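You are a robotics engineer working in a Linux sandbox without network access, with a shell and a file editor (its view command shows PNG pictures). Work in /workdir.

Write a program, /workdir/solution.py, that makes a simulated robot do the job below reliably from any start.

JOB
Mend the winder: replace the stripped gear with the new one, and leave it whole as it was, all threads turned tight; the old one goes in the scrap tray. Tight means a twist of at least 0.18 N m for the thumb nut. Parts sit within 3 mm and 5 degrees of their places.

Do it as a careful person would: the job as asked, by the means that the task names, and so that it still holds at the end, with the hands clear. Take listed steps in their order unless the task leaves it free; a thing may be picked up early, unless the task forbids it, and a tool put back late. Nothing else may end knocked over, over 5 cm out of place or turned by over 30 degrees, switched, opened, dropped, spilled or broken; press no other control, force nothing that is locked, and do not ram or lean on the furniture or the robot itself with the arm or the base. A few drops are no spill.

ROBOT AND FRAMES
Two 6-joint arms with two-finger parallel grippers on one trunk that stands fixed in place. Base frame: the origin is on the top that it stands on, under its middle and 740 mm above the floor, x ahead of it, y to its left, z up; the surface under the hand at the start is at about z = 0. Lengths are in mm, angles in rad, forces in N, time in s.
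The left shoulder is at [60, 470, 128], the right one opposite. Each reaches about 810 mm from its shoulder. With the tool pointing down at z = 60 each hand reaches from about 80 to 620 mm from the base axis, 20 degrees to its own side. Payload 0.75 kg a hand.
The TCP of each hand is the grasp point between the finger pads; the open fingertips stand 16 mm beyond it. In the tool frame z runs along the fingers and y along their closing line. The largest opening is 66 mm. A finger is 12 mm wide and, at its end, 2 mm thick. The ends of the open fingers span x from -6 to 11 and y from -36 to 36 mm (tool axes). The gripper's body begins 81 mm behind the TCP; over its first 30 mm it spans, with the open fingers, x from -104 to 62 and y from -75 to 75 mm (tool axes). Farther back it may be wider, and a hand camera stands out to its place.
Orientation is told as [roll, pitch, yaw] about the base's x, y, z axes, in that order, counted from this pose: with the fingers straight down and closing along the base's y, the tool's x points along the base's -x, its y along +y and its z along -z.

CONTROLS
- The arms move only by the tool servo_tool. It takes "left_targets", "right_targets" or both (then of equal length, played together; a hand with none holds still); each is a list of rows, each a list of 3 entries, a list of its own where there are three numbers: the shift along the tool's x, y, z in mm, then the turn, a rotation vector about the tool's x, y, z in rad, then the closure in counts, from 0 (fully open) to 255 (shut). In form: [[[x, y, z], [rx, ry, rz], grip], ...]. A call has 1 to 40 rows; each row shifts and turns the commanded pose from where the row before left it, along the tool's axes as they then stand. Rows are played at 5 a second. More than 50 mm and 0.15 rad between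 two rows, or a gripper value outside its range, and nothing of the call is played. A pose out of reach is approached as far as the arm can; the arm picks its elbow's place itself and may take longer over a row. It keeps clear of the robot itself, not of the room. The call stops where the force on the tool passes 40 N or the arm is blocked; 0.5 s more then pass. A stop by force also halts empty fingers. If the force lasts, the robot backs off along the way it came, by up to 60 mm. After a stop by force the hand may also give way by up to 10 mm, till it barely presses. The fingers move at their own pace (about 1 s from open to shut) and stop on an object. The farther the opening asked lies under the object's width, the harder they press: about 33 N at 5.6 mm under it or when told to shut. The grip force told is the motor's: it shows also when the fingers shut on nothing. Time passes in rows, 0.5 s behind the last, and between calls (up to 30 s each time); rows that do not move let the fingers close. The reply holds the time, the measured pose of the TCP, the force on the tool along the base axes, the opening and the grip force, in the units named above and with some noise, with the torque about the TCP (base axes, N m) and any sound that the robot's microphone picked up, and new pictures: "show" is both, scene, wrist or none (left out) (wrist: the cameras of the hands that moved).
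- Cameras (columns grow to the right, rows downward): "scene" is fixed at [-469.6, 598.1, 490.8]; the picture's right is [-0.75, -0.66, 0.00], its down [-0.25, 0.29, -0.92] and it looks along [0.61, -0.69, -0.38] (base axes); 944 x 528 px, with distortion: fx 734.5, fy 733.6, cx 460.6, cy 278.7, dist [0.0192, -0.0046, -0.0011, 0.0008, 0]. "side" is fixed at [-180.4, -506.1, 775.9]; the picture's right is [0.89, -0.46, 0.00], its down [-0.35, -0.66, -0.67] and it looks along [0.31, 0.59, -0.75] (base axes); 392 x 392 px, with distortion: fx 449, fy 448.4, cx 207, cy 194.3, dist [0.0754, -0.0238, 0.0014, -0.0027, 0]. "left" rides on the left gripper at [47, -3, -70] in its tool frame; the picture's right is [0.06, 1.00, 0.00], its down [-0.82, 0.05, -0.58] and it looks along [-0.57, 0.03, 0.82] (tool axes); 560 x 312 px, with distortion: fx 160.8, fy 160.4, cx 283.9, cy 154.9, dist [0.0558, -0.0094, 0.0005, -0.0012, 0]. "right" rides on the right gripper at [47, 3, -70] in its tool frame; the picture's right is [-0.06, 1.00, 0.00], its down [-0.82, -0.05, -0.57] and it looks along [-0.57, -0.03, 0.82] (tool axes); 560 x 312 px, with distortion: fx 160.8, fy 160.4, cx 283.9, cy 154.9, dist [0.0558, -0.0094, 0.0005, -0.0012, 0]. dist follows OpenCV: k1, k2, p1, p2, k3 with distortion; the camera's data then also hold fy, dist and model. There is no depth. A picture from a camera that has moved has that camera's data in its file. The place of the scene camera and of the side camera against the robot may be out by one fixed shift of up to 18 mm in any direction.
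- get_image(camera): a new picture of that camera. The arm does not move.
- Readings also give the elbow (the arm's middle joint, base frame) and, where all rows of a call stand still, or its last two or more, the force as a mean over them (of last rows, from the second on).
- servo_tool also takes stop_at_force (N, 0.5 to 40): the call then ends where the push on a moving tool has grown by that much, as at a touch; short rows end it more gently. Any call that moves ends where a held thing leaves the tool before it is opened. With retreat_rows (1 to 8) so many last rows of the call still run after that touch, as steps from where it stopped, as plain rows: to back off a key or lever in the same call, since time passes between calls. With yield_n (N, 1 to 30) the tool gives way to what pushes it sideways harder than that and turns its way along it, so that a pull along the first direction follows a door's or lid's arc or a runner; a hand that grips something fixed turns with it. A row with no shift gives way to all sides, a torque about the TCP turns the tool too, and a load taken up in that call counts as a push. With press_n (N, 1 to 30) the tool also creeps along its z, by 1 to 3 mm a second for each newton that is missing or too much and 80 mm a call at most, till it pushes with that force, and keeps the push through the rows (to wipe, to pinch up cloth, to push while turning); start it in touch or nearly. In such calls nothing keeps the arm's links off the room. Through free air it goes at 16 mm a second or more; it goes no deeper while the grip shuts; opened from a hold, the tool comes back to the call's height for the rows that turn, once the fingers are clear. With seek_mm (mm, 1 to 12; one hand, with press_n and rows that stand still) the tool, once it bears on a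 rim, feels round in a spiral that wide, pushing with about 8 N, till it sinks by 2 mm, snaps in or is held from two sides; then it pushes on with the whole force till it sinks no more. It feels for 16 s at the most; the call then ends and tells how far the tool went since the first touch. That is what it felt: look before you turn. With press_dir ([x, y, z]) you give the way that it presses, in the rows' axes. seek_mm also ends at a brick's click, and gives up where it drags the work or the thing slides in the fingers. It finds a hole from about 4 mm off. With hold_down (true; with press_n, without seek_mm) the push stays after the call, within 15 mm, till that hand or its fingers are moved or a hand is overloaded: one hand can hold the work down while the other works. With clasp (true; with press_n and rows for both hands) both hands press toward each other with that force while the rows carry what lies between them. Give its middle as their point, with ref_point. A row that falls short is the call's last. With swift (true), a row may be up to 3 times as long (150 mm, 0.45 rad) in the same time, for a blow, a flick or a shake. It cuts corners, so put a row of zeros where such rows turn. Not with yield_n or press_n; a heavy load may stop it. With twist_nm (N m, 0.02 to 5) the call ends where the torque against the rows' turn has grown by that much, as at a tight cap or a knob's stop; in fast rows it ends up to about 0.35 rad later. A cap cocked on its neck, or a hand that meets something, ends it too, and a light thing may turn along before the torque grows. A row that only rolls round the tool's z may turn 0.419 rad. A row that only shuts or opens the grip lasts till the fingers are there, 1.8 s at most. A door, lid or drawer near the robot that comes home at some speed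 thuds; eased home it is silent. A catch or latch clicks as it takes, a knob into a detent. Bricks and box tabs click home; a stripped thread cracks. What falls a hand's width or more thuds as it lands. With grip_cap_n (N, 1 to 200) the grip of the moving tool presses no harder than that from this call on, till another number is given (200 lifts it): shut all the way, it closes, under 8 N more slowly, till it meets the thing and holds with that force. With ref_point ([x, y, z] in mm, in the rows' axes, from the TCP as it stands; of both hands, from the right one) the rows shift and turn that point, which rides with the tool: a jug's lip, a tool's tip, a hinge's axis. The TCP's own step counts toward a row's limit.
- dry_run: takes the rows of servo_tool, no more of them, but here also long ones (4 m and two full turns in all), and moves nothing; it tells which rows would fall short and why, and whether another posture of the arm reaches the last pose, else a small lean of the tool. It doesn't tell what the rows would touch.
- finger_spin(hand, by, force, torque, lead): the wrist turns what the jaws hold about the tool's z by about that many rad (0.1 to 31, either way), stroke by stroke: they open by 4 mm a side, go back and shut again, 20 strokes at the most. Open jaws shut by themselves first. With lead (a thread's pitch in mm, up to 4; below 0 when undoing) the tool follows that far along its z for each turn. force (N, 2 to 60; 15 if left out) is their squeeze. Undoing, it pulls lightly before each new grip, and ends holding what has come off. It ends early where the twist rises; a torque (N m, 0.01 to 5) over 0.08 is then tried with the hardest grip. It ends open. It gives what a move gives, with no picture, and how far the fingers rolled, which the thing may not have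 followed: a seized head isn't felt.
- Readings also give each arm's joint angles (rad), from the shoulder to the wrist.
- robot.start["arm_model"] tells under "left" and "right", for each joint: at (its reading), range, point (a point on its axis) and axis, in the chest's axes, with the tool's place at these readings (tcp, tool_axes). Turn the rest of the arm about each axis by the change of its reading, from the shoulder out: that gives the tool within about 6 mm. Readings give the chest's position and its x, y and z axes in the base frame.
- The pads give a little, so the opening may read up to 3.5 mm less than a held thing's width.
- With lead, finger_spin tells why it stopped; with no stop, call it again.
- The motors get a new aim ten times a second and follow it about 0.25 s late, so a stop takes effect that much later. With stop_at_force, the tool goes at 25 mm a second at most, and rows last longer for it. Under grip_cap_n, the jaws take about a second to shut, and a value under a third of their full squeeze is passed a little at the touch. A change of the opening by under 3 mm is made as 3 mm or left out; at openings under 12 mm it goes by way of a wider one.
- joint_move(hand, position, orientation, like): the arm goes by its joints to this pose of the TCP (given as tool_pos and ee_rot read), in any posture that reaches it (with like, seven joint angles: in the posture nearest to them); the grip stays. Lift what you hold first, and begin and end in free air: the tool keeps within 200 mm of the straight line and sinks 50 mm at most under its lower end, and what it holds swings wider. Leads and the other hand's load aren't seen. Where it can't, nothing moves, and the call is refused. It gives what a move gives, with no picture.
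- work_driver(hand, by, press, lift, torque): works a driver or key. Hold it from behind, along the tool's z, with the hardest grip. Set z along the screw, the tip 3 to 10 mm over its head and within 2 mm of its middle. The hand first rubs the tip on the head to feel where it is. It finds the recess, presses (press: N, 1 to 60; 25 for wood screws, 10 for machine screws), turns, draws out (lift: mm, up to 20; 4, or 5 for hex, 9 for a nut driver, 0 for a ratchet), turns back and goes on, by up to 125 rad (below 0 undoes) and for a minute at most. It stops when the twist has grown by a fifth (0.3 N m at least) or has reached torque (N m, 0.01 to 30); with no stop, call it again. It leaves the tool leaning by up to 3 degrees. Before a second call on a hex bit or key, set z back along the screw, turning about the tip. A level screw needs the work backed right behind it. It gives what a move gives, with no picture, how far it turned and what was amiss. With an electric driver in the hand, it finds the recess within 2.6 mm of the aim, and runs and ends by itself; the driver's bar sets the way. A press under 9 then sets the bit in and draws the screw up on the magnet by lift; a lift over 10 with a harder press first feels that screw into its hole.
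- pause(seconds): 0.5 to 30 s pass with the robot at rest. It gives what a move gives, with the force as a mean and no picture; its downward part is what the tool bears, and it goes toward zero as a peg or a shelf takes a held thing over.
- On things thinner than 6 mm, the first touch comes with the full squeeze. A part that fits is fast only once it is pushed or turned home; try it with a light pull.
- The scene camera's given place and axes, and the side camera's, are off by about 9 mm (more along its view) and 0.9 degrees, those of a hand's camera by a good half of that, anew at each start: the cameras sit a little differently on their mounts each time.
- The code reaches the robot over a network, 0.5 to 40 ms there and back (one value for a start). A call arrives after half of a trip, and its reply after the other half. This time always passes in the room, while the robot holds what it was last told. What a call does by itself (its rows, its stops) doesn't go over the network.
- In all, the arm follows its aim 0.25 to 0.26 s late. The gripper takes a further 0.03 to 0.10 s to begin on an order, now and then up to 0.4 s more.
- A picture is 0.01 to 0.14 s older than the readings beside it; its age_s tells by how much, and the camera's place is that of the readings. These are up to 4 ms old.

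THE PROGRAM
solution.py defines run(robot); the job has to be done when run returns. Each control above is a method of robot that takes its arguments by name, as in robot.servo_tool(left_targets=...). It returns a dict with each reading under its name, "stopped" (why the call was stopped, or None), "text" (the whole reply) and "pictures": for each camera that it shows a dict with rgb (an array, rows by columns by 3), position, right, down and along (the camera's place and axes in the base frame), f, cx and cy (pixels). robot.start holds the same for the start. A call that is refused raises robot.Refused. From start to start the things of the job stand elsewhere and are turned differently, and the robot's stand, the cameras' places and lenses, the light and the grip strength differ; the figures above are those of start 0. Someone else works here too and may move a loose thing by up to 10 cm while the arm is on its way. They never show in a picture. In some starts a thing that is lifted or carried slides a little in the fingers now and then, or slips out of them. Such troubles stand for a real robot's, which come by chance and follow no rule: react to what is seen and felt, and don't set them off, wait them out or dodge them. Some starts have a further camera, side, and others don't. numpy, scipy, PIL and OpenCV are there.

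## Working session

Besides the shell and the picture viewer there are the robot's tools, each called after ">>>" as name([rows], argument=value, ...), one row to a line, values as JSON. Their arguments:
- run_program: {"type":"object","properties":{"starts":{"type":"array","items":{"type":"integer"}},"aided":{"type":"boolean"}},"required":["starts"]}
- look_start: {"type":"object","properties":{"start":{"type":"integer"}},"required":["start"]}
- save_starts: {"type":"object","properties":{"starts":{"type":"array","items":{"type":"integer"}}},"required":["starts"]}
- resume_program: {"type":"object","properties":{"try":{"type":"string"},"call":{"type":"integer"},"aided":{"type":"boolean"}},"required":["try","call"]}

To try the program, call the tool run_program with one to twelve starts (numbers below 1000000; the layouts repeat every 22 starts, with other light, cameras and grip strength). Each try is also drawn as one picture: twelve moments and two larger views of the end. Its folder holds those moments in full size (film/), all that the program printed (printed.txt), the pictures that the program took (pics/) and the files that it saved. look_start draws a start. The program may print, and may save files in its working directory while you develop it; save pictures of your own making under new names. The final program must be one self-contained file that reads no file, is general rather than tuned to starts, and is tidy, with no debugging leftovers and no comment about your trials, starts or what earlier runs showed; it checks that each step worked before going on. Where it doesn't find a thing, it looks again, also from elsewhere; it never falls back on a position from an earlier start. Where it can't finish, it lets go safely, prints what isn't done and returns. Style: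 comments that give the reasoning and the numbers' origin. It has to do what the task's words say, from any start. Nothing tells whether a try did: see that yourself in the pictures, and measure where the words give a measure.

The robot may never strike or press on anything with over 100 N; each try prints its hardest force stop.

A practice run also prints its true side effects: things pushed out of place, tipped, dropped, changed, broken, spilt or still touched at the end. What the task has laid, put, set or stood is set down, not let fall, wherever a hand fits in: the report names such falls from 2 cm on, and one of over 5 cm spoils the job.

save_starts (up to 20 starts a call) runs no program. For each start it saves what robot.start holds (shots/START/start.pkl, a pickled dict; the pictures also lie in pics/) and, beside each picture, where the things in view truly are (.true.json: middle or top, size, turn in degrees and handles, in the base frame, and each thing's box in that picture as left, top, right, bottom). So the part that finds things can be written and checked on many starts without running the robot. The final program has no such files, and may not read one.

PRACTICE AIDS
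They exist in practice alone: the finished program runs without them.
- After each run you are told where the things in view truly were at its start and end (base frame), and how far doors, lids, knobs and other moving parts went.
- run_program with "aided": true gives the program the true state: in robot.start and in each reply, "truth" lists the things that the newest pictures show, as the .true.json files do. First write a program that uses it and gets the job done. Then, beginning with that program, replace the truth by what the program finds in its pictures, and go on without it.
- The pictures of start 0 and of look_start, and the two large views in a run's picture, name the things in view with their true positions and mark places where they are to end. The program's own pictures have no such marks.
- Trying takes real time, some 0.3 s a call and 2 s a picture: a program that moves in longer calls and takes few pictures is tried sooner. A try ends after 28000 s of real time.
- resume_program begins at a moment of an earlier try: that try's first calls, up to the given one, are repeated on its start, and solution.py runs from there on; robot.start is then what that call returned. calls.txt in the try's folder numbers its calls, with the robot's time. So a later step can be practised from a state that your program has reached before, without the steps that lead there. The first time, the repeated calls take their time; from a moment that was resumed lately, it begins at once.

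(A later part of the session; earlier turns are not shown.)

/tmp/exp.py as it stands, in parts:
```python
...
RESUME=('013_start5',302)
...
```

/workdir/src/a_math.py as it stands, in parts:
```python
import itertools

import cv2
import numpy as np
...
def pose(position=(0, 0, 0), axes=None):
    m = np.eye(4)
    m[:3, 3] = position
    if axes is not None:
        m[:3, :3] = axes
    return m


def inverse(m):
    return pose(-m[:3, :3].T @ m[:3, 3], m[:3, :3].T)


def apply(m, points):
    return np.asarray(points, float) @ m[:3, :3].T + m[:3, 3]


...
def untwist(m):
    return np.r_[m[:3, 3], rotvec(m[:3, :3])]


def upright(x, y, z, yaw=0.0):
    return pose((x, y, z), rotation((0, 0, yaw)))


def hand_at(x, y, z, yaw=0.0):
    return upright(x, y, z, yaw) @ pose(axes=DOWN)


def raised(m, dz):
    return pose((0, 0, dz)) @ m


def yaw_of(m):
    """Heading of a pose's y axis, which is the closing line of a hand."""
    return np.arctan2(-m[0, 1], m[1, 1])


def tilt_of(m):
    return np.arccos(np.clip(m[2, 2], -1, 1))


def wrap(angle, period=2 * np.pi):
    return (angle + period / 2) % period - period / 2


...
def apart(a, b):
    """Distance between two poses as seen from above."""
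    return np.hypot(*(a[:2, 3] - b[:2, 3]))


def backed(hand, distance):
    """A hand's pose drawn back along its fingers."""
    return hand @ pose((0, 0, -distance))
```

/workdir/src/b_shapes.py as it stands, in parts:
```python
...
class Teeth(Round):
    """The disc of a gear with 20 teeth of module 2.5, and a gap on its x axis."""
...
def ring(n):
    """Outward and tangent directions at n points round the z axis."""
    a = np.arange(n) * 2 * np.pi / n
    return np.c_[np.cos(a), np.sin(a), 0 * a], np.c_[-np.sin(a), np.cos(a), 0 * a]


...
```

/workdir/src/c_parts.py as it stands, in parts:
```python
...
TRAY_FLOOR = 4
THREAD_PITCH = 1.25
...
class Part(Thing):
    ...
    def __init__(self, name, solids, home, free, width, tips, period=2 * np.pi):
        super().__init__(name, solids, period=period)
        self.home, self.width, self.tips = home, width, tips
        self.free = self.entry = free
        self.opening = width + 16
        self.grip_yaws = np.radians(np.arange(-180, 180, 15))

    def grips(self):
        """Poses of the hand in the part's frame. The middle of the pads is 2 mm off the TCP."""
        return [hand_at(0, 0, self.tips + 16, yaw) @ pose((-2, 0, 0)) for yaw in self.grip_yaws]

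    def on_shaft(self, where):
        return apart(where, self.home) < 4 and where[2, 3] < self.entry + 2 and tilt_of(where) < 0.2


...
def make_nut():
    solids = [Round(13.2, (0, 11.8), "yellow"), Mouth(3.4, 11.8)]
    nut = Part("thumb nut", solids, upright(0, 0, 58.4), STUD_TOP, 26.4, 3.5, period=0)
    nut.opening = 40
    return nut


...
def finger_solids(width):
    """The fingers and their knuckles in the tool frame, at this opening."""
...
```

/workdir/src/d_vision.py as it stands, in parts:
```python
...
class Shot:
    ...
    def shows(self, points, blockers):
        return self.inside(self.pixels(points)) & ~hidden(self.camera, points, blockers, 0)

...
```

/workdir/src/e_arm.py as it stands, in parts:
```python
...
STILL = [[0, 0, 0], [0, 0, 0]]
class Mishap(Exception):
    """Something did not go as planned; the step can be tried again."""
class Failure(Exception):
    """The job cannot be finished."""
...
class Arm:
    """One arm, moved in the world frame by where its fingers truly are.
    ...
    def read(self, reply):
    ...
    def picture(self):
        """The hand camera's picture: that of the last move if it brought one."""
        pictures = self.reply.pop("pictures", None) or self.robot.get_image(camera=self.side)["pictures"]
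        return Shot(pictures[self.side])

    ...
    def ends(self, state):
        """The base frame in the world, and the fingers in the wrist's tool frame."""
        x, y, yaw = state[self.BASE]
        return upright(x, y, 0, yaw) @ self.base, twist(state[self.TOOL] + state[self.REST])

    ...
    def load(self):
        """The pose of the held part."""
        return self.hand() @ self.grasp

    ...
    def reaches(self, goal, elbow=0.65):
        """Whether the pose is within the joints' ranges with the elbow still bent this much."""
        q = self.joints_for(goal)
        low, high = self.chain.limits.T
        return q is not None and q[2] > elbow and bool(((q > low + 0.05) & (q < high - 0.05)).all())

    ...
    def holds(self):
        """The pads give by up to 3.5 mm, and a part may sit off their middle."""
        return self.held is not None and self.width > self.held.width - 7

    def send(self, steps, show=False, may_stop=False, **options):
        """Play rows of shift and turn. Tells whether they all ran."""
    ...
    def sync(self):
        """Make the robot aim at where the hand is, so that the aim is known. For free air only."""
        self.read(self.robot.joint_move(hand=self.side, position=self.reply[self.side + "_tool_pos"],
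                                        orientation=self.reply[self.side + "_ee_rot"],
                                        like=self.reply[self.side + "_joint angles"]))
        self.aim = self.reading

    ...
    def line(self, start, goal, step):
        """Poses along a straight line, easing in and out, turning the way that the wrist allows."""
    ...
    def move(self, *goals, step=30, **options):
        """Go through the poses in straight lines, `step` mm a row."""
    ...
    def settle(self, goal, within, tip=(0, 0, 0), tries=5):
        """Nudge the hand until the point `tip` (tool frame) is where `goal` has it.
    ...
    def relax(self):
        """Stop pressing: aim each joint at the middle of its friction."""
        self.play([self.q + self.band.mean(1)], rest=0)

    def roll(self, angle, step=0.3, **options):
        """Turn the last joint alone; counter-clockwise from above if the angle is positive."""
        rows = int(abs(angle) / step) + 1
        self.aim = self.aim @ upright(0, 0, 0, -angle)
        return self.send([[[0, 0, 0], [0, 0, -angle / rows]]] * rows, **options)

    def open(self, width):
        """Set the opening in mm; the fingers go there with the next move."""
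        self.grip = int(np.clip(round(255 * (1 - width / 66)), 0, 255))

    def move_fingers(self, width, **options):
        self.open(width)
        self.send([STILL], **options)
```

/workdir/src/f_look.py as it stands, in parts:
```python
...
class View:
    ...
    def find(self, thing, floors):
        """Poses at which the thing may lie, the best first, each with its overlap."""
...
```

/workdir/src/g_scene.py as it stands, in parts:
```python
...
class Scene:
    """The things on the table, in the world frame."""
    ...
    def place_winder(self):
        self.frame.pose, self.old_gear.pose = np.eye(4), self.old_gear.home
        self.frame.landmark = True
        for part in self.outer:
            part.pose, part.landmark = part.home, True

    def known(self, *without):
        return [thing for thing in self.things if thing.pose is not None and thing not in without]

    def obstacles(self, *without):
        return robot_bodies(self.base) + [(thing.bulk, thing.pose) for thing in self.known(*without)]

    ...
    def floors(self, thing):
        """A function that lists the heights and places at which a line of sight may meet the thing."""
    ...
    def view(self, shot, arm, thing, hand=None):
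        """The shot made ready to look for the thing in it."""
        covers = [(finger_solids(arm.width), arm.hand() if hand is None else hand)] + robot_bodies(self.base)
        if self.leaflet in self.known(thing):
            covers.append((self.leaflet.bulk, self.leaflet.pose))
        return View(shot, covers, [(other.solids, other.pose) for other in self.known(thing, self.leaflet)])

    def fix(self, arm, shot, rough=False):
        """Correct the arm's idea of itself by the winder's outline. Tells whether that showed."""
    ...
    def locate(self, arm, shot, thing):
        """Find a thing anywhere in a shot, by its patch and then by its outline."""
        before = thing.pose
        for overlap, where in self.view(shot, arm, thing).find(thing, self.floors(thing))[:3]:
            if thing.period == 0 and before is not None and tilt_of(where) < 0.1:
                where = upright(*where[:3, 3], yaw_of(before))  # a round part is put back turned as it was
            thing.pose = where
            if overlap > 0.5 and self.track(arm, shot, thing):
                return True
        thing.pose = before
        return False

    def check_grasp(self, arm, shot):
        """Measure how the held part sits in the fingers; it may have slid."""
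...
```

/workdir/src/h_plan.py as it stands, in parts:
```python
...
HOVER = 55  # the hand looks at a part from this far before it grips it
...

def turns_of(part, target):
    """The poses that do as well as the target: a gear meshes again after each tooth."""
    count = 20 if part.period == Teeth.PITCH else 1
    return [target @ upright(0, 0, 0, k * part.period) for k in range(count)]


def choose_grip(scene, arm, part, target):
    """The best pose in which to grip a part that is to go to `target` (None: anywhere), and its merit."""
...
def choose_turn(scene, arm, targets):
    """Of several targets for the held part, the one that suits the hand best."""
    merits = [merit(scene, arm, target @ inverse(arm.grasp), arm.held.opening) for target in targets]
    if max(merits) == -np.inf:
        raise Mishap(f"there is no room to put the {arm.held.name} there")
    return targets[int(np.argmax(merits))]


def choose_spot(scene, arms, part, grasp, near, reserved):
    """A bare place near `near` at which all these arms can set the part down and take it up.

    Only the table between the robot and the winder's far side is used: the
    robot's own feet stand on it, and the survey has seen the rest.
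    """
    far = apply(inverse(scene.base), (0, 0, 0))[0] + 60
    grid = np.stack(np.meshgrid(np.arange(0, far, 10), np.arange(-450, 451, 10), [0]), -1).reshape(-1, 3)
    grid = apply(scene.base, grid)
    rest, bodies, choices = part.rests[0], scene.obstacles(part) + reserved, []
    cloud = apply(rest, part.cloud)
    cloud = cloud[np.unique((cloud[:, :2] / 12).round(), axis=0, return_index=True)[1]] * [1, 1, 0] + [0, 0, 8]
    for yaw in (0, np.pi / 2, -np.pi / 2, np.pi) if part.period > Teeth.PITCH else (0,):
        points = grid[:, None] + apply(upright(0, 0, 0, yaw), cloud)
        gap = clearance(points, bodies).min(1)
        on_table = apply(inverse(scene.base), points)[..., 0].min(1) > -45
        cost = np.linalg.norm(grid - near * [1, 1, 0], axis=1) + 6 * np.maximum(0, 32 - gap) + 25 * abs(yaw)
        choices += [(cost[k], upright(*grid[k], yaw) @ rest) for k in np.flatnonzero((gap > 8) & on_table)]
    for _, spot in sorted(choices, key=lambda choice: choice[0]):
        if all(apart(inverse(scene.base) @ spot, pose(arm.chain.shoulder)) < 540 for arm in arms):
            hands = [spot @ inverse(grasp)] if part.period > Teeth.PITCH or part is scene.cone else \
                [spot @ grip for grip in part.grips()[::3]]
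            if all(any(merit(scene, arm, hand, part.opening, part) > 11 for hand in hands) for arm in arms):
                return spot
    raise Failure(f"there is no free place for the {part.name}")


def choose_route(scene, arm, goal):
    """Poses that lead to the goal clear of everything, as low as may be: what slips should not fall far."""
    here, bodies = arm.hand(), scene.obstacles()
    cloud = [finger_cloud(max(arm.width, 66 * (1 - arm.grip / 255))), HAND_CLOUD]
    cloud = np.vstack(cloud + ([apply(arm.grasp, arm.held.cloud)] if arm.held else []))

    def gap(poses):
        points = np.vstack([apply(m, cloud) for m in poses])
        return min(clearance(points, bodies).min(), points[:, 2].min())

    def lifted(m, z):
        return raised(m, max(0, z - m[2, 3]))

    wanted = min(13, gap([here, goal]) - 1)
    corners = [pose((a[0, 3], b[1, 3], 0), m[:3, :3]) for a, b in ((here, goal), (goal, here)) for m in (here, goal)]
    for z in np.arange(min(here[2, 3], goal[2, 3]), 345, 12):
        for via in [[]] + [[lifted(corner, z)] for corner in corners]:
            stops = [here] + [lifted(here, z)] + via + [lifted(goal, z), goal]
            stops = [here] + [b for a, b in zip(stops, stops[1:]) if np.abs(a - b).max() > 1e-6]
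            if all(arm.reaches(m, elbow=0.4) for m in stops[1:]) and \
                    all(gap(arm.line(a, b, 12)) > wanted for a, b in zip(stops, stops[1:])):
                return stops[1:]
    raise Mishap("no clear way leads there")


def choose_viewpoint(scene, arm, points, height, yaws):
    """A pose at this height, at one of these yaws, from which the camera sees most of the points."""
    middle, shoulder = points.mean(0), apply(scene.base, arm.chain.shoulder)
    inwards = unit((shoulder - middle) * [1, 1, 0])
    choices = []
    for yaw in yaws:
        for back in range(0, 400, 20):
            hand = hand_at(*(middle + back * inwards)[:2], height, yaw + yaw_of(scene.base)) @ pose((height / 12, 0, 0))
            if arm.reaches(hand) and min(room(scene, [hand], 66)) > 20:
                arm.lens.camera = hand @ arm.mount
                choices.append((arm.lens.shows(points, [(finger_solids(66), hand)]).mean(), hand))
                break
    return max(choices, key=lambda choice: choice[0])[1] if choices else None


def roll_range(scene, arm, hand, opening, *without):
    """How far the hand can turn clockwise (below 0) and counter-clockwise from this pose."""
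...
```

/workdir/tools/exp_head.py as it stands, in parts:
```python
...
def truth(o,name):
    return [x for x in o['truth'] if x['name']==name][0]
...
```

```bash
cd /workdir && python3 - <<'E'
import pickle,glob,json
for s in range(22):
    T={}
    for f in glob.glob(f'shots/{s}/pics/*.true.json')+glob.glob(f'shots/{s+22}/pics/*.true.json'):
        d=json.load(open(f))
        d=d if isinstance(d,list) else d.get('things',d)
        for t in d: T[t['name']]=t
    print(s,[ (k,v.get('centre'),v.get('yaw'),v.get('tilt'),v.get('size')) for k,v in T.items() if k in('leaflet','yarn cake')], set(T)-{'drive gear', 'cone gear', 'new gear', 'gear cover', 'thumb nut', 'crank', 'yarn cone', 'winder scrap', 'scrap tray', 'leaflet', 'yarn cake'})
print(T['winder scrap'],T['scrap tray'])
E
```

```text
0 [('leaflet', [391.0, 130.0, 133.0], -86.0, 0, [420.0, 193.0, 265.0]), ('yarn cake', [500.0, -400.0, 30.0], 180.0, 0, [94.0, 94.0, 60.0])] set()
1 [('leaflet', [546.0, 288.0, 133.0], -95.0, 0, [420.0, 193.0, 265.0]), ('yarn cake', [615.0, -405.0, 30.0], -180.0, 0, [94.0, 94.0, 60.0])] set()
2 [('leaflet', [555.0, 255.0, 133.0], -80.0, 0, [420.0, 193.0, 265.0]), ('yarn cake', [615.0, -405.0, 30.0], -180.0, 0, [94.0, 94.0, 60.0])] set()
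3 [('leaflet', [422.0, 244.0, 133.0], -88.0, 0, [420.0, 193.0, 265.0]), ('yarn cake', [600.0, -510.0, 30.0], -180.0, 0, [94.0, 94.0, 60.0])] set()
4 [('leaflet', [449.0, 177.0, 133.0], -94.0, 0, [420.0, 193.0, 265.0]), ('yarn cake', [565.0, -305.0, 30.0], -180.0, 0, [94.0, 94.0, 60.0])] set()
5 [('leaflet', [535.0, 228.0, 133.0], -79.0, 0, [420.0, 193.0, 265.0]), ('yarn cake', [600.0, -510.0, 30.0], -180.0, 0, [94.0, 94.0, 60.0])] set()
6 [('yarn cake', [600.0, -460.0, 30.0], -180.0, 0, [94.0, 94.0, 60.0]), ('leaflet', [531.0, 248.0, 133.0], -83.0, 0, [420.0, 193.0, 265.0])] set()
7 [('leaflet', [573.0, 222.0, 133.0], -79.0, 0, [420.0, 193.0, 265.0])] set()
8 [('leaflet', [500.0, 300.0, 133.0], -80.0, 0, [420.0, 193.0, 265.0]), ('yarn cake', [615.0, -355.0, 30.0], -180.0, 0, [94.0, 94.0, 60.0])] set()
9 [('leaflet', [492.0, 286.0, 133.0], -92.0, 0, [420.0, 193.0, 265.0])] set()
10 [('leaflet', [417.0, 214.0, 133.0], -90.0, 0, [420.0, 193.0, 265.0]), ('yarn cake', [600.0, -510.0, 30.0], -180.0, 0, [94.0, 94.0, 60.0])] set()
11 [('yarn cake', [615.0, -355.0, 30.0], -180.0, 0, [94.0, 94.0, 60.0]), ('leaflet', [598.0, 290.0, 133.0], -89.0, 0, [420.0, 193.0, 265.0])] set()
12 [('leaflet', [456.0, 244.0, 133.0], -90.0, 0, [420.0, 193.0, 265.0]), ('yarn cake', [565.0, -305.0, 30.0], -180.0, 0, [94.0, 94.0, 60.0])] set()
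13 [('leaflet', [344.0, 176.0, 133.0], -95.0, 0, [420.0, 193.0, 265.0]), ('yarn cake', [500.0, -400.0, 30.0], 180.0, 0, [94.0, 94.0, 60.0])] set()
14 [('leaflet', [463.0, 216.0, 133.0], -88.0, 0, [420.0, 193.0, 265.0])] set()
15 [('leaflet', [508.0, 288.0, 133.0], -83.0, 0, [420.0, 193.0, 265.0]), ('yarn cake', [615.0, -355.0, 30.0], -180.0, 0, [94.0, 94.0, 60.0])] set()
16 [('leaflet', [456.0, 218.0, 133.0], -82.0, 0, [420.0, 193.0, 265.0]), ('yarn cake', [500.0, -400.0, 30.0], 180.0, 0, [94.0, 94.0, 60.0])] set()
17 [('leaflet', [467.0, 170.0, 133.0], -110.0, 0, [420.0, 193.0, 265.0]), ('yarn cake', [600.0, -460.0, 30.0], -180.0, 0, [94.0, 94.0, 60.0])] set()
18 [('leaflet', [483.0, 199.0, 133.0], -103.0, 0, [420.0, 193.0, 265.0]), ('yarn cake', [600.0, -510.0, 30.0], -180.0, 0, [94.0, 94.0, 60.0])] set()
19 [('leaflet', [509.0, 368.0, 133.0], -104.0, 0, [420.0, 193.0, 265.0]), ('yarn cake', [615.0, -355.0, 30.0], -180.0, 0, [94.0, 94.0, 60.0])] set()
20 [('leaflet', [447.0, 227.0, 133.0], -96.0, 0, [420.0, 193.0, 265.0]), ('yarn cake', [565.0, -305.0, 30.0], -180.0, 0, [94.0, 94.0, 60.0])] set()
21 [('leaflet', [461.0, 153.0, 133.0], -100.0, 0, [420.0, 193.0, 265.0]), ('yarn cake', [600.0, -510.0, 30.0], -180.0, 0, [94.0, 94.0, 60.0])] set()
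{'name': 'winder scrap', 'top': [230.0, 390.0, 4.0], 'size': [114.0, 94.0], 'yaw': -90.0} {'name': 'scrap tray', 'centre': [230.0, 390.0, 11.0], 'size': [120.0, 100.0, 22.0], 'yaw': -90.0, 'tilt': 0, 'foot_top_z': [0.0, 22.0], 'box': [247, -3, 328, 65]}
```

```bash
cd /workdir && cat > src/0_head.py <<'E'
"""Replace the stripped gear of a yarn winder.

Cone, crank, thumb nut and cover come off and are laid aside, the old gear goes
into the scrap tray, and the new gear and the other parts go on in reverse order.

The arms are soft and their readings are off by degrees, so the hand cameras do
the measuring: each picture is matched against a model of the winder, which tells
where the hand truly is, and then against the part that is wanted or held.
"""
E
cat > src/i_job.py <<'E'
# ---------------------------------------------------------------- looking and handling

HIGH = 320  # a hand at this height clears even the leaflet, which stands 265 mm tall


class Hands:
    """Finding, taking and placing parts. One arm works while the other waits over its own side."""

    def __init__(self, robot):
        self.robot, self.scene = robot, Scene()
        self.arms = [Arm(robot, side) for side in ("left", "right")]
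        self.arm = self.arms[0]
        self.ready = []  # the arms that have found themselves by the winder

    def look(self):
        shot = self.arm.picture()
        self.scene.fix(self.arm, shot)
        if self.arm.held:
            self.scene.check_grasp(self.arm, shot)
        return shot

    def travel(self, goal, show=True):
        self.arm.move(*choose_route(self.scene, self.arm, goal), show=show)

    def rest(self):
        shoulder = self.arm.chain.shoulder
        self.travel(self.scene.base @ hand_at(shoulder[0] + 240, shoulder[1], HIGH), show=False)

    def use(self, arm):
        if arm is not self.arm:
            self.rest()
            self.arm = arm

    def sight(self, thing):
        """Measure a thing that should be before the camera now."""
        scene, shot = self.scene, self.look()
        fixed = isinstance(thing, Part) and thing.on_shaft(thing.pose)
        ways = (scene.track, scene.locate) if fixed else (scene.locate, scene.track)
        if not (thing.landmark or any(way(self.arm, shot, thing) for way in ways)):
            thing.pose = None
            raise Mishap(f"the {thing.name} is not where it was")

    # ------------------------------------------------------------ finding

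    def find_winder(self):
        """Look over the table from above, and move the world frame from the robot's base to the winder."""
        scene = self.scene
        for self.arm in self.arms[::-1]:
            self.arm.sync()
            if self.arm is not self.arms[0]:
                self.rest()
        for x, y in ((160, 100), (200, 350), (160, -100), (200, -350)):
            self.use(self.arms[y < 0])
            self.travel(hand_at(x, y, HIGH))
            shot = self.arm.picture()
            shot.camera = self.arm.hand() @ self.arm.mount
            found = scene.view(shot, self.arm, scene.whole).find(scene.whole, scene.floors(scene.whole))
            if found and found[0][0] > 0.6:
                scene.base = inverse(found[0][1])
                for arm in self.arms:
                    arm.base = scene.base
                scene.place_winder()
                self.take_bearings(shot)
                return
        raise Failure("the winder is nowhere to be seen")

    def take_bearings(self, shot):
        """Fix the arm by the whole winder, and note the other things that the shot shows."""
        scene, arm = self.scene, self.arm
        if scene.fix(arm, shot, rough=arm not in self.ready) and arm not in self.ready:
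            self.ready.append(arm)
        for thing in (scene.leaflet, scene.tray, scene.new_gear):
            if thing.pose is None and arm in self.ready:
                scene.locate(arm, shot, thing)

    def calibrate(self, arm):
        """Look at the winder in three postures, so that the errors of the joints can be told apart."""
        self.use(arm)
        facing = None
        for height, turn in ((250, 0), (200, 0.8), (200, -0.8)):
            yaws = np.arange(-1.5, 1.6, 0.3) if facing is None else [facing + turn]
            goal = choose_viewpoint(self.scene, arm, self.scene.whole.cloud, height, yaws)
            if goal is not None:
                facing = yaw_of(inverse(self.scene.base) @ goal) - turn
                self.travel(goal)
                self.take_bearings(arm.picture())

    def search(self, thing):
        """Look where the thing was last seen, then all over the table. Tells whether it was found."""
        scene = self.scene
        places = [(apply(scene.base, (x, y, 0)), HIGH - 40, (0.0,))
                  for y in (0, 250, -250, 480, -480) for x in (100, 330)]
        if thing.last_seen is not None:
            places.insert(0, (thing.last_seen[:3, 3] * [1, 1, 0], 180, (0.0, 1.2, -1.2, 2.4)))
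        for place, height, yaws in places:
            arm = min(self.ready, key=lambda arm: scene.distance(arm, pose(place)) - 100 * (arm is self.arm))
            for yaw in yaws:
                goal = choose_viewpoint(scene, arm, place + 100 * ring(12)[0], height, [yaw])
                if goal is not None:
                    self.use(arm)
                    self.travel(goal)
                    if scene.locate(arm, self.look(), thing):
                        return True
        return False

    def need(self, thing):
        if thing.pose is None and not self.search(thing):
            raise Failure(f"the {thing.name} is nowhere to be seen")

    # ------------------------------------------------------------ taking

    def able(self, part, target):
        """An arm that can grip the part and bring it to the target, or None."""
        return next((arm for arm in self.arms if arm in self.ready
                     and choose_grip(self.scene, arm, part, target)[1] > -np.inf), None)

    def approach(self, part, target):
        """Bring the open fingers round a part. It may be moved meanwhile, so look on the way."""
        arm = self.arm
        arm.open(part.opening)
        for _ in range(4):
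            grip, value = choose_grip(self.scene, arm, part, target)
            if value == -np.inf:
                raise Mishap(f"there is no way to grip the {part.name}")
            expected = part.pose
            self.travel(backed(part.pose @ grip, HOVER))
            self.sight(part)
            if alike(expected, part.pose, 10, 0.15):
                break
        for distance, step, within in ((18, 15, (1.5, 2, 0.02)), (0, 10, (0.8, 1, 0.015))):
            expected = part.pose
            arm.move(backed(part.pose @ grip, distance), step=step, show=True)
            self.sight(part)
            if not alike(expected, part.pose, 4, 0.12):
                raise Mishap(f"the {part.name} has moved")
            if arm.settle(backed(part.pose @ grip, distance), within, tries=4) > 4:
                raise Mishap(f"the hand does not get down to the {part.name}")

    def shut_on(self, part):
        """Close the fingers. Gives the part's pose in the hand; the pads put it midway between them."""
        arm = self.arm
        arm.move_fingers(0)
        if not part.width - 5 < arm.width < part.width + 2.5:
            raise Mishap(f"the fingers did not shut on the {part.name}")
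        grasp = inverse(arm.hand()) @ part.pose
        return pose((0, -apply(grasp, (0, 0, part.tips + 4))[1], 0)) @ grasp

    def lift(self, part, grasp):
        """Draw the gripped part straight up until it is clear of what it sat on."""
        arm = self.arm
        clear = part.free if part.on_shaft(part.pose) else part.pose[2, 3]
        arm.held, arm.grasp, part.pose, part.landmark = part, grasp, None, False
        for _ in range(3):
            arm.move(raised(arm.hand(), clear + 16 - arm.load()[2, 3]), step=8, learn=False, show=True)
            self.look()
            if arm.load()[2, 3] > clear + 8:
                return
        raise Mishap(f"the {part.name} does not come off")

    def fetch(self, part, target=None):
        """Get the part into a hand that reaches the target, by way of the other hand if need be."""
        if self.arm.held is part:
            return
        self.need(part)
        arm = self.able(part, target)
        if arm is None and target is not None:
            self.hand_over(part)
            arm = self.able(part, target)
        if arm is None:
            raise Mishap(f"no hand can get at the {part.name}")
        self.use(arm)
        self.approach(part, target)
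        self.lift(part, self.shut_on(part))

    # ------------------------------------------------------------ placing

    def holding_at(self, target, height):
        """The hand's pose that holds the part over the target with its foot at this height."""
        return raised(target, height - target[2, 3]) @ inverse(self.arm.grasp)

    def let_go(self):
        arm, part = self.arm, self.arm.held
        arm.relax()
        part.pose = part.last_seen = arm.load()
        arm.held = None
        arm.move_fingers(part.opening)
        arm.move(backed(arm.hand(), HOVER), step=15, show=True)
        self.sight(part)

    def set_down(self, spot):
        """Lower the held part until the floor takes it and the hand stops following, then let go."""
        arm, floor = self.arm, spot[2, 3]
        self.travel(self.holding_at(spot, floor + 16))
        self.look()
        arm.move(self.holding_at(spot, floor + 4), step=6)
        for height in floor - np.arange(2, 16, 3.5):
            arm.move(self.holding_at(spot, height), step=4, learn=False)
            if arm.load()[2, 3] > height + 2:
                break
        self.let_go()

    def lay_aside(self, arms=None):
        """Set the held part on the table near its place. The cover is large, so room is kept for it."""
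        scene, arm, reserved = self.scene, self.arm, []
        cover, part = scene.cover, arm.held
        if cover.landmark:
            grasp = inverse(choose_grip(scene, self.arms[0], cover, None)[0])
            reserved.append((cover.bulk, choose_spot(scene, self.arms[:1], cover, grasp, cover.home[:3, 3], [])))
        self.set_down(choose_spot(scene, arms or [arm], part, arm.grasp, part.home[:3, 3], reserved))

    def hand_over(self, part):
        """Move a part to where both arms reach it."""
        self.fetch(part)
        self.lay_aside(self.ready)

    def slip_on(self, target, seat):
        """Bring the held part down over its shaft until its foot is at the height `seat`."""
        arm, part = self.arm, self.arm.held
        self.travel(self.holding_at(target, part.free + 18))
        self.look()
        arm.move(self.holding_at(target, part.entry + 4), step=8, show=True)
        self.look()
        arm.settle(self.holding_at(target, part.entry + 4), (0.6, 2, 0.015), tip=arm.grasp[:3, 3])
        for height in np.r_[np.arange(part.entry - 6, seat, -9), seat - 2]:
            if arm.load()[2, 3] > height:
                arm.move(self.holding_at(target, height), step=4, learn=False)
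            if arm.load()[2, 3] > max(height, seat) + 3.5:  # it bears on the shaft's end: feel for the bore
                arm.send([STILL] * 3, may_stop=True, press_n=8, seek_mm=4)
            if arm.load()[2, 3] > max(height, seat) + 3.5:
                raise Mishap(f"the {part.name} does not go on")

    def recover(self):
        """Get the working hand into free air, with what it still holds."""
        arm, part = self.arm, self.arm.held
        if part and not arm.holds():
            part.last_seen, arm.held = arm.load(), None
        if arm.held:
            near_shaft = apart(arm.load(), part.home) < 20
            rise = max(10, (part.free + 16 - arm.load()[2, 3]) * near_shaft)
        else:
            rise = np.clip(180 - arm.hand()[2, 3], 0, HOVER)
            if arm.width > 10:
                arm.move_fingers(max(arm.width, min(arm.width + 14, 52)))
        arm.move(raised(arm.hand(), rise), step=10, learn=False)
        arm.sync()
        self.look()


E
cat > src/j_steps.py <<'E'
# ---------------------------------------------------------------- the job

TIGHT = 0.27  # N m beyond the wrist's friction: 0.18 is asked for, the rest covers the noise
THREAD_END = 66  # the nut's foot leaves the thread here, six turns above its seat


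class Job(Hands):
    """The steps of the repair. Each can be begun again from whatever a mishap has left."""

    def survey(self):
        scene = self.scene
        if scene.frame.pose is None:
            self.find_winder()
        if scene.leaflet.pose is None and self.ready:
            self.search(scene.leaflet)  # only to keep clear of it; the job can go on without
        for arm in self.arms:
            self.calibrate(arm)
            if arm is self.ready[0]:
                scene.base = arm.ends(arm.state)[0]
        self.need(scene.tray)
        self.need(scene.new_gear)

    def bring_new_gear_near(self):
        """If no arm reaches both the new gear and the stud, pass it on while the table is still empty."""
        gear = self.scene.new_gear
        if self.arm.held is not gear:
            self.need(gear)
            if any(spans(arm, gear, gear.pose) and spans(arm, gear, raised(gear.home, 20)) for arm in self.ready):
                return
        self.hand_over(gear)

    def take_off(self, part):
        if self.arm.held is not part:
            self.need(part)
            if not part.on_shaft(part.pose) and part.pose[2, 3] < 6:
                return  # it has come to lie on the table by itself
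            if part is self.scene.nut and part.on_shaft(part.pose):
                self.unscrew()
        self.fetch(part)
        self.lay_aside()

    def scrap_old_gear(self):
        scene = self.scene
        gear, tray = scene.old_gear, scene.tray

        def spot():
            return choose_turn(scene, self.arm, turns_of(gear, raised(tray.pose, TRAY_FLOOR)))

        self.need(tray)
        self.fetch(gear, raised(tray.pose, TRAY_FLOOR))
        self.travel(raised(spot(), 80) @ inverse(self.arm.grasp))
        self.sight(tray)
        self.set_down(spot())
        if apart(gear.pose, tray.pose) > 25 or gear.pose[2, 3] > TRAY_FLOOR + 4:
            raise Mishap("the stripped gear does not lie in the tray")

    def put_on(self, part):
        """Slip a part over its shaft, turn it as it belongs, and measure that it sits."""
        self.fetch(part, part.home)
        arm = self.arm
        target = choose_turn(self.scene, arm, turns_of(part, part.home))
        self.slip_on(target, part.home[2, 3])
        self.look()
        askew = wrap(yaw_of(arm.load()) - yaw_of(target))
        if part.period and abs(askew) > 0.015:
            arm.roll(-askew)
        self.let_go()
        arm.sync()
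        self.check_seat(part, 2.5)

    def check_seat(self, part, height):
        """Half of the 5 degrees that are allowed is left for the error of the measurement."""
        turn = wrap(yaw_of(part.pose), part.period) if part.period else 0.0
        if not part.on_shaft(part.pose) or part.pose[2, 3] > part.home[2, 3] + height or abs(turn) > 0.05:
            raise Mishap(f"the {part.name} does not sit right")
        if part in self.scene.outer and part.pose[2, 3] < part.home[2, 3] + 1:
            part.pose, part.landmark = part.home @ upright(0, 0, 0, turn), True

    def push_on(self, part):
        """Fit the crank or the cone. The pads would slide under the push, so the shut fingertips give it."""
        if part.pose is None or not part.on_shaft(part.pose) or part.pose[2, 3] > part.home[2, 3] + 2.5 \
                or abs(wrap(yaw_of(part.pose))) > 0.05 and part.period:
            self.put_on(part)
        arm = self.arm
        arm.open(0)
        top = part.pose[2, 3] + part.hub_top
        goal = hand_at(*part.home[:2, 3], top + 16, yaw_of(arm.hand())) @ pose((-4, 0, 0))
        arm.move(raised(goal, 25))
        arm.move(raised(goal, 4), step=8, show=True)
        self.look()
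        arm.settle(raised(goal, 4), (1.2, 2, 0.02), tries=3)
        arm.move(raised(goal, -2), step=4, learn=False)
        arm.sounds.clear()
        for _ in range(16):
            if "snap" in arm.sounds or arm.force[2] > 35:
                break
            arm.press(2.5)
        snapped = "snap" in arm.sounds
        arm.relax()
        arm.open(part.opening)
        arm.move(raised(goal, 40), step=10, learn=False, show=True)
        self.sight(part)
        if not snapped:
            raise Mishap(f"the {part.name} has not snapped home")
        self.check_seat(part, 1.5)

    # ------------------------------------------------------------ the thumb nut

    def over_nut(self, yaw):
        nut = self.scene.nut
        return hand_at(0, 0, nut.pose[2, 3] + nut.tips + 16, yaw)

    def wind_back(self, way):
        """Roll the open hand back and grip the nut for a stroke (way 1 undoes). Gives its angle and the grasp."""
        arm, nut = self.arm, self.scene.nut
        back, ahead = roll_range(self.scene, arm, self.over_nut(yaw_of(arm.hand())), nut.opening, nut)[::way]
        arm.roll(back, step=0.4, show=True)
        self.sight(nut)
        if not nut.on_shaft(nut.pose):
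            raise Mishap("the thumb nut is not on its stud")
        arm.settle(self.over_nut(yaw_of(arm.hand())), (0.8, 1.2, 0.02), tries=4)
        return ahead - back, self.shut_on(nut)

    def comes_along(self):
        """Pull lightly, with about 10 N. Tells whether the gripped nut follows."""
        arm, before = self.arm, self.arm.hand()
        arm.move(raised(before, 8), step=4, learn=False)
        if arm.hand()[2, 3] > before[2, 3] + 4.5:
            return True
        arm.relax()
        return False

    def unscrew(self):
        nut = self.scene.nut
        self.use(self.able(nut, None) or self.arm)
        self.approach(nut, None)
        nut.landmark = False
        for _ in range(25):
            stroke, grasp = self.wind_back(1)
            self.arm.roll(stroke)
            nut.pose = raised(nut.pose, THREAD_PITCH * stroke / (2 * np.pi))
            if nut.pose[2, 3] > THREAD_END - 1.5 and self.comes_along():
                return self.lift(nut, grasp)
            self.arm.move_fingers(nut.opening)
        raise Mishap("the thumb nut does not come off")

    def start_thread(self):
        """Set the nut on the stud and give it one long stroke, after which it must hold."""
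        scene, nut = self.scene, self.scene.nut
        self.fetch(nut, nut.home)
        arm = self.arm
        middle = raised(choose_turn(scene, arm, [nut.home @ inverse(grip) @ hand_at(0, 0, 0) for grip in nut.grips()]), 0)
        hand = hand_at(0, 0, THREAD_END + nut.tips + 16, yaw_of(scene.base))
        ahead, back = roll_range(scene, arm, hand, nut.opening)
        self.slip_on(upright(0, 0, THREAD_END, yaw_of(hand) + back + yaw_of(arm.load()) - yaw_of(arm.hand())), THREAD_END)
        arm.roll(ahead - back, twist_nm=0.25)
        if self.comes_along():
            raise Mishap("the thumb nut has not caught the thread")
        nut.pose = nut.last_seen = upright(0, 0, THREAD_END - THREAD_PITCH * (back - ahead) / (2 * np.pi))
        arm.held = None
        arm.move_fingers(nut.opening)

    def screw_on(self):
        nut = self.scene.nut
        if nut.pose is not None and nut.on_shaft(nut.pose) and nut.pose[2, 3] < THREAD_END - 0.6:
            self.approach(nut, None)
        else:
            self.start_thread()
        arm = self.arm
        for _ in range(25):
            stroke, _ = self.wind_back(-1)
            # A stop by torque comes a quarter of a second late, so the last turns are slow.
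            near_seat = nut.pose[2, 3] < nut.home[2, 3] + 1.8
            arm.roll(-0.15)
            friction = arm.torque[2]
            seated = not arm.roll(stroke + 0.7, step=0.08 if near_seat else 0.3, twist_nm=0.15, may_stop=True)
            tight = seated and self.tighten(friction)
            arm.relax()
            arm.move_fingers(nut.opening)
            if tight:
                arm.move(backed(arm.hand(), HOVER), step=15, show=True)
                self.sight(nut)
                return self.check_seat(nut, 1.5)
        raise Mishap("the thumb nut does not get tight")

    def tighten(self, friction):
        """Turn on in small steps, each about 0.07 N m against the soft wrist, until the twist is there."""
        for _ in range(15):
            self.arm.roll(-0.015)
            if self.arm.torque[2] - friction > TIGHT:
                return True
        return False

    # ------------------------------------------------------------ the whole

    def steps(self):
        scene = self.scene
        steps = [("finding the winder and the parts", self.survey),
                 ("bringing the new gear within reach", self.bring_new_gear_near)]
        steps += [(f"taking the {part.name} off", partial(self.take_off, part)) for part in scene.outer[::-1]]
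        return steps + [("putting the stripped gear in the tray", self.scrap_old_gear),
                        ("fitting the new gear", partial(self.put_on, scene.new_gear)),
                        ("fitting the cover", partial(self.put_on, scene.cover)),
                        ("screwing the thumb nut tight", self.screw_on),
                        ("fitting the crank", partial(self.push_on, scene.crank)),
                        ("fitting the yarn cone", partial(self.push_on, scene.cone)),
                        ("taking the hands away", self.rest)]

    def attempt(self, name, step):
        for tries in range(7):
            try:
                if tries:
                    self.recover()
                return step()
            except (Mishap, self.robot.Refused) as mishap:
                print(f"While {name}: {mishap}.")
        raise Failure("it went wrong too often")

    def give_up(self):
        """Set down what is held and take the hand away, as far as that can still be done."""
        for action in (self.recover, lambda: self.arm.held and self.lay_aside(), self.rest):
            try:
                action()
            except (Mishap, Failure, self.robot.Refused) as mishap:
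                print(f"While giving up: {mishap}.")


def run(robot):
    job = Job(robot)
    steps = job.steps()
    for index, (name, step) in enumerate(steps):
        try:
            job.attempt(name, step)
        except Failure as failure:
            job.give_up()
            print(f"Stopped, as {failure}. Not done: {'; '.join(name for name, _ in steps[index:])}.")
            return
    print("The winder is mended.")
E
python3 - <<'E'
import re
def sub(f,a,b,n=1):
    s=open(f).read(); assert s.count(a)>=1,(f,a); open(f,'w').write(s.replace(a,b,n))
sub('src/a_math.py','import itertools\n','import itertools\nfrom functools import partial\n')
sub('src/a_math.py','def backed(','''def alike(a, b, shift, turn):
    change = untwist(inverse(a) @ b)
    return np.linalg.norm(change[:3]) < shift and np.linalg.norm(change[3:]) < turn


def backed(''')
sub('src/j_steps.py',"        middle = raised(choose_turn(scene, arm, [nut.home @ inverse(grip) @ hand_at(0, 0, 0) for grip in nut.grips()]), 0)\n","")
sub('src/c_parts.py',"        self.opening = width + 16\n","        self.opening, self.offset = width + 16, 2  # the middle of the pads is 2 mm off the TCP\n        self.hub_top = max(solid.top for solid in solids if isinstance(solid, Round) and not solid.centre.any())\n")
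sub('src/c_parts.py','''. The middle of the pads is 2 mm off the TCP."""
        return [hand_at(0, 0, self.tips + 16, yaw) @ pose((-2, 0, 0))''','''."""
        return [hand_at(0, 0, self.tips + 16, yaw) @ pose((-self.offset, 0, 0))''')
sub('src/c_parts.py',"    nut.opening = 40\n","    nut.opening, nut.offset = 40, 0  # it has to lie on the axis of the wrist\n")
sub('src/e_arm.py','    def open(self, width):','''    def press(self, depth):
        """Aim deeper along the fingers; the soft arm turns each mm into about 1.5 N."""
        self.aim = backed(self.aim, -depth)
        self.send([[[0, 0, depth], [0, 0, 0]]])

    def open(self, width):''')
sub('src/g_scene.py','    def obstacles(self','''    def distance(self, arm, where):
        return apart(self.base @ pose(arm.chain.shoulder), where)

    def obstacles(self''')
sub('src/g_scene.py','''            if thing.period == 0 and before is not None and tilt_of(where) < 0.1:
                where = upright(*where[:3, 3], yaw_of(before))  # a round part is put back turned as it was''','''            if thing.period <= Teeth.PITCH and before is not None and tilt_of(where) < 0.1:
                where = upright(*where[:3, 3], yaw_of(before))  # a round patch does not tell its turn''')
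sub('src/h_plan.py','def turns_of(','''def spans(arm, part, where):
    """Whether the arm is long enough to grip the part at this pose and lift it."""
    return any(arm.reaches(where @ grip) and arm.reaches(backed(where @ grip, HOVER), elbow=0.5)
               for grip in part.grips())


def turns_of(''')
sub('src/h_plan.py','apart(inverse(scene.base) @ spot, pose(arm.chain.shoulder)) < 540','scene.distance(arm, spot) < 555')
sub('src/h_plan.py','''    wanted = min(13, gap([here, goal]) - 1)
''','')
sub('src/h_plan.py','''    for z in np.arange(min(here[2, 3], goal[2, 3]), 345, 12):
        for via in [[]] + [[lifted(corner, z)] for corner in corners]:
            stops = [here] + [lifted(here, z)] + via + [lifted(goal, z), goal]
            stops = [here] + [b for a, b in zip(stops, stops[1:]) if np.abs(a - b).max() > 1e-6]
            if all(arm.reaches(m, elbow=0.4) for m in stops[1:]) and \\
                    all(gap(arm.line(a, b, 12)) > wanted for a, b in zip(stops, stops[1:])):
                return stops[1:]
''','''    for wanted, z in itertools.product((13, 4), np.arange(min(here[2, 3], goal[2, 3]), 345, 12)):
        for via in [[]] + [[lifted(corner, z)] for corner in corners]:
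            level = [lifted(here, z)] + via + [lifted(goal, z)]  # nothing overhangs, so up and down is free
            if gap(level) > wanted and all(arm.reaches(m, elbow=0.4) for m in level[int(z <= here[2, 3]):]) \\
                    and all(gap(arm.line(a, b, 12)) > wanted for a, b in zip(level, level[1:])):
                stops = [here] + level + [goal]
                return [b for a, b in zip(stops, stops[1:]) if not alike(a, b, 1e-3, 1e-5)] or [goal]
''')
sub('src/h_plan.py','choices.append((arm.lens.shows(points, [(finger_solids(66), hand)]).mean(), hand))','choices.append((arm.lens.shows(points, [(finger_solids(66), hand)]).mean() - 0.05 * abs(yaw), hand))')
E
cat > tools/dev.py <<'E'


# ======== development harness ========
import pickle, time, sys, io, traceback, gzip
np.set_printoptions(precision=2, suppress=True, linewidth=200)
LOG=[]; RESUME=None; QUIET=[False]; GUARD=False; TRACE=[]; STOP_AFTER=None; JOB=[]
def pack(o):
    o=dict(o)
    if o.get('pictures'): o['pictures']={c:dict(p,rgb=cv2.imencode('.png',p['rgb'])[1]) for c,p in o['pictures'].items()}
    return o
def unpack(o):
    o=dict(o)
    if o.get('pictures'): o['pictures']={c:dict(p,rgb=cv2.imdecode(p['rgb'],1) if p['rgb'].ndim<3 else p['rgb']) for c,p in o['pictures'].items()}
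    return o
class Spy:
    def __init__(s,robot):
        s._r=robot; s._old=pickle.load(open('/workdir/runs/%s/log.pkl'%RESUME[0],'rb'))[:RESUME[1]+1] if RESUME else []
        s.start=unpack(s._old[0]['out']) if s._old else robot.start; s.Refused=robot.Refused; s.truth={}; s._see(s.start); LOG.append(dict(name='start',out=pack(s.start),args={})); QUIET[0]=bool(s._old)
    def _see(s,o):
        for t in o.get('truth',[]): s.truth[t['name']]=dict(t,call=len(LOG))
    def __getattr__(s,n):
        def f(*a,**k):
            i=len(LOG)
            if i<len(s._old):
                e=s._old[i]; o=unpack(e['out']); assert e['name']==n,('replay',i,n,e['name'])
                for h in('left_targets','right_targets'):
                    if h in k:
                        d=np.abs(np.sum([r[0] for r in k[h]],0)-np.sum([r[0] for r in e['args'][h]],0)).max()
                        if d>.3: TRACE.append('replay differs %d %.1f'%(i,d))
            else:
                QUIET[0]=False
                try: o=getattr(s._r,n)(*a,**k)
                except s.Refused as e: say('REFUSED',n,e); raise
            s._see(o); LOG.append(dict(name=n,args=k,out=pack(o)))
            for l in o['text'].split('\n'):
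                if l and not l.startswith(('t:','left','right','chest','taken','stops so far')): say('  >',l[:300])
            return o
        return f
def say(*a):
    b=io.StringIO(); print(f'[{len(LOG)-1}]',*a,file=b,end=''); TRACE.append(b.getvalue())
def note(**k): LOG[-1].setdefault('notes',[]).append(k)
def brief(m): return 'None' if m is None else '%s yaw %.1f tilt %.1f'%(m[:3,3].round(1),np.degrees(yaw_of(m)),np.degrees(tilt_of(m)))
NAMES={'cover':'gear cover'}
def truth_of(thing):
    j=JOB[0]; T=j.robot.truth; t=T.get(NAMES.get(thing.name,thing.name))
    if not t or t['call']!=len(LOG)-1 or 'centre' not in t: return ''
    if len(JOB)<2: JOB.append(np.r_[[x for x in LOG[0]['out']['truth'] if x['name']=='thumb nut'][0]['centre'][:2],0])
    return '| TRUE %s yaw %.0f tilt %.0f z %s'%(np.array(t['centre'])-JOB[1],wrap(t['yaw']+90,360),t['tilt'],t['foot_top_z'])
def wrapm(cls,name,after=None,before=None):
    f=getattr(cls,name) if cls else globals()[name]
    def g(*a,**k):
        if before: before(*a,**k)
        t0=time.process_time(); r=f(*a,**k); CPU[name]=CPU.get(name,0)+time.process_time()-t0
        if after: after(r,*a,**k)
        return r
    if cls: setattr(cls,name,g)
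    else: globals()[name]=g
CPU={}; FIT=[None]; H0=[None]
def _al(r,*a,**k): FIT[0]=r
wrapm(None,'align',_al); wrapm(None,'align_thing',_al)
def _fb(s,arm,*a,**k): H0[0]=arm.hand(); FIT[0]=None
def _fa(r,s,arm,shot,**k):
    h=arm.hand(); f=FIT[0]
    say('fix',arm.side[0],r,'%.2f/%d'%(f.match,f.count) if f else '-','hand',h[:3,3].round(1),'yaw %.2f'%yaw_of(h),'moved',(h[:3,3]-H0[0][:3,3]).round(1),'%.1fdeg'%np.degrees(np.linalg.norm(untwist(inverse(h)@H0[0])[3:])))
    note(camera=shot.camera,hand=h,mount=arm.mount,width=arm.width,side=arm.side,poses={t.name:t.pose for t in s.known()},marks=[t.name for t in s.known() if t.landmark],held=arm.held and arm.held.name,grasp=arm.grasp,base=s.base)
wrapm(Scene,'fix',_fa,_fb)
wrapm(Scene,'track',lambda r,s,arm,shot,t:(say('  track',t.name,r,'%.2f/%d'%(FIT[0].match,FIT[0].count),brief(FIT[0].pose),truth_of(t)),note(track=t.name,pose=FIT[0].pose,ok=r)))
wrapm(View,'find',lambda r,s,t,f:say('  find',t.name,[('%.2f'%v,w[:3,3].round().tolist(),round(np.degrees(tilt_of(w)))) for v,w in r[:4]]))
wrapm(Scene,'check_grasp',lambda r,s,arm,shot:(say('  grasp',arm.held.name,'%.2f'%FIT[0].match,'in hand',arm.grasp[:3,3].round(1),'lean',np.degrees(arm.grasp[:2,2]).round(1),'w',arm.width,'load',brief(arm.load()),truth_of(arm.held)),note(track=arm.held.name,pose=arm.load(),ok=True)))
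def st(arm): return 'hand %s yaw %.2f w %.1f F %s Tz %.2f'%(arm.hand()[:3,3].round(1),yaw_of(arm.hand()),arm.width,arm.force,arm.torque[2])+(' load %s'%arm.load()[:3,3].round(1) if arm.held else '')
wrapm(Arm,'settle',lambda r,s,g,*a,**k:say('settle %.1f'%r,st(s)))
wrapm(Arm,'move',lambda r,s,*g,**k:say('move',len(g),'miss',(s.hand()[:3,3]-g[-1][:3,3]).round(1),st(s)))
wrapm(Arm,'roll',lambda r,s,a,**k:say('roll %.2f'%a,r,st(s)))
wrapm(Arm,'press',lambda r,s,a,**k:say('press',st(s)))
wrapm(Arm,'move_fingers',lambda r,s,a,**k:say('fingers',a,'gf',s.reply[s.side+'_grasp_force'],st(s)))
for n in('choose_grip','choose_route','choose_viewpoint','choose_turn'): wrapm(None,n)
wrapm(None,'choose_spot',lambda r,s,arms,p,*a:say('spot',p.name,brief(r)))
wrapm(None,'roll_range',lambda r,*a:say('range',np.round(r,1)))
wrapm(None,'find_mount',lambda r,s,nom,w:say('mount',r[0][:3,3],'%.2f'%r[1]))
class Enough(BaseException): pass
def _step(s,name,step):
    say('=====',name,'t=%.0f'%s.arm.reply['t'])
    if STOP_AFTER and name.startswith(STOP_AFTER): raise Enough
wrapm(Job,'attempt',None,_step)
wrapm(Job,'__init__',None,lambda s,r:JOB.append(s))
_print=print
def print(*a,**k):
    if 'file' not in k: say('PRINT',*a); a=('[%d]'%(len(LOG)-1),)+a
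    _print(*a,**k)
_run=run
def run(robot):
    try: (globals().get('main') or _run)(Spy(robot))
    except Enough: pass
    except Exception: print(traceback.format_exc()[-1500:])
    finally:
        say('cpu',{k:round(v,1) for k,v in CPU.items()}); say('band',[a.band.round(3).tolist() for a in JOB[0].arms] if JOB else '')
        pickle.dump(LOG,open('log.pkl','wb')); open('trace.txt','w').write('\n'.join(TRACE)+'\n')
E
echo "" > /tmp/e0.py; echo "STOP_AFTER='taking the crank'" > /tmp/e1.py; tools/build.sh /tmp/e1.py && echo ok
```

```text
ok
```

>>> run_program(starts=[5], aided=true)

```text
start 5: the program ran to its end; ended at 37 s after 12 calls; force stops 0; side effects: none; picture: runs/016_start5/film.png
truly, at the start (base frame, mm): drive gear middle [235.0, 160.0, 47.0], turned -90.0 degrees; cone gear middle [235.0, 55.0, 44.0], turned -90.0 degrees; new gear middle [307.0, -101.0, 11.0], turned -74.0 degrees; gear cover middle [235.0, 115.0, 37.0], turned -90.0 degrees; thumb nut middle [235.0, 100.0, 65.0], turned -90.0 degrees; crank middle [235.0, 181.0, 88.0], turned -90.0 degrees; yarn cone middle [235.0, 55.0, 99.0], turned -90.0 degrees; winder scrap top [230.0, 390.0, 4.0], turned -90.0 degrees; scrap tray middle [230.0, 390.0, 11.0], turned -90.0 degrees; leaflet middle [535.0, 228.0, 133.0], turned -79.0 degrees; yarn cake middle [565.0, -405.0, 30.0], turned -180.0 degrees; yarn cake middle [600.0, -510.0, 30.0], turned -180.0 degrees
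truly, at the end (base frame, mm): drive gear middle [235.0, 160.0, 47.0], turned -90.0 degrees; cone gear middle [235.0, 55.0, 44.0], turned -90.0 degrees; new gear middle [307.0, -101.0, 11.0], turned -74.0 degrees; gear cover middle [235.0, 115.0, 37.0], turned -90.0 degrees; thumb nut middle [235.0, 100.0, 65.0], turned -90.0 degrees; crank middle [235.0, 181.0, 88.0], turned -90.0 degrees; yarn cone middle [235.0, 55.0, 99.0], turned -90.0 degrees; winder scrap top [230.0, 390.0, 4.0], turned -90.0 degrees; scrap tray middle [230.0, 390.0, 11.0], turned -90.0 degrees; yarn cake middle [600.0, -300.0, 30.0], turned -180.0 degrees; leaflet middle [535.0, 228.0, 133.0], turned -79.0 degrees; yarn cake middle [565.0, -405.0, 30.0], turned -180.0 degrees
[12] , in g
    t0=time.process_time(); r=f(*a,**k); CPU[name]=CPU.get(name,0)+time.process_time()-t0
                              ~^^^^^^^^
  File "solution.py", line 1031, in find
    for score, starts in self.guesses(thing, self.open & ~self.behind(alike), floors):
                         ~~~~~~~~~~~~^^^^^^^^^^^^^^^^^^^^^^^^^^^^^^^^^^^^^^^^^^^^^^^^
  File "solution.py", line 1021, in guesses
    for floor, point in floors(lambda height: self.shot.on_plane(direction, height + middle[2])):
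                        ~~~~~~^^^^^^^^^^^^^^^^^^^^^^^^^^^^^^^^^^^^^^^^^^^^^^^^^^^^^^^^^^^^^^^^^^
  File "solution.py", line 1109, in anywhere
    heights = {round(self.floor_at(point_at(z), thing), 1) for z in range(0, 70, 5)}
                     ~~~~~~~~~~~~~^^^^^^^^^^^^^^^^^^^^
  File "solution.py", line 1100, in floor_at
    if solid.distance(np.r_[apply(inverse(other.pose), point)[:2], solid.top]) < 0.1]
       ~~~~~~~~~~~~~~^^^^^^^^^^^^^^^^^^^^^^^^^^^^^^^^^^^^^^^^^^^^^^^^^^^^^^^^^
  File "solution.py", line 236, in distance
    return _outside(np.stack([radial, np.abs(p[..., 2] - self.z.mean()) - np.diff(self.z) / 2], -1))
                    ~~~~~~~~^^^^^^^^^^^^^^^^^^^^^^^^^^^^^^^^^^^^^^^^^^^^^^^^^^^^^^^^^^^^^^^^^^^^^^^
    raise ValueError('all input arrays must have the same shape')
ValueError: all input arrays must have the same shape
```

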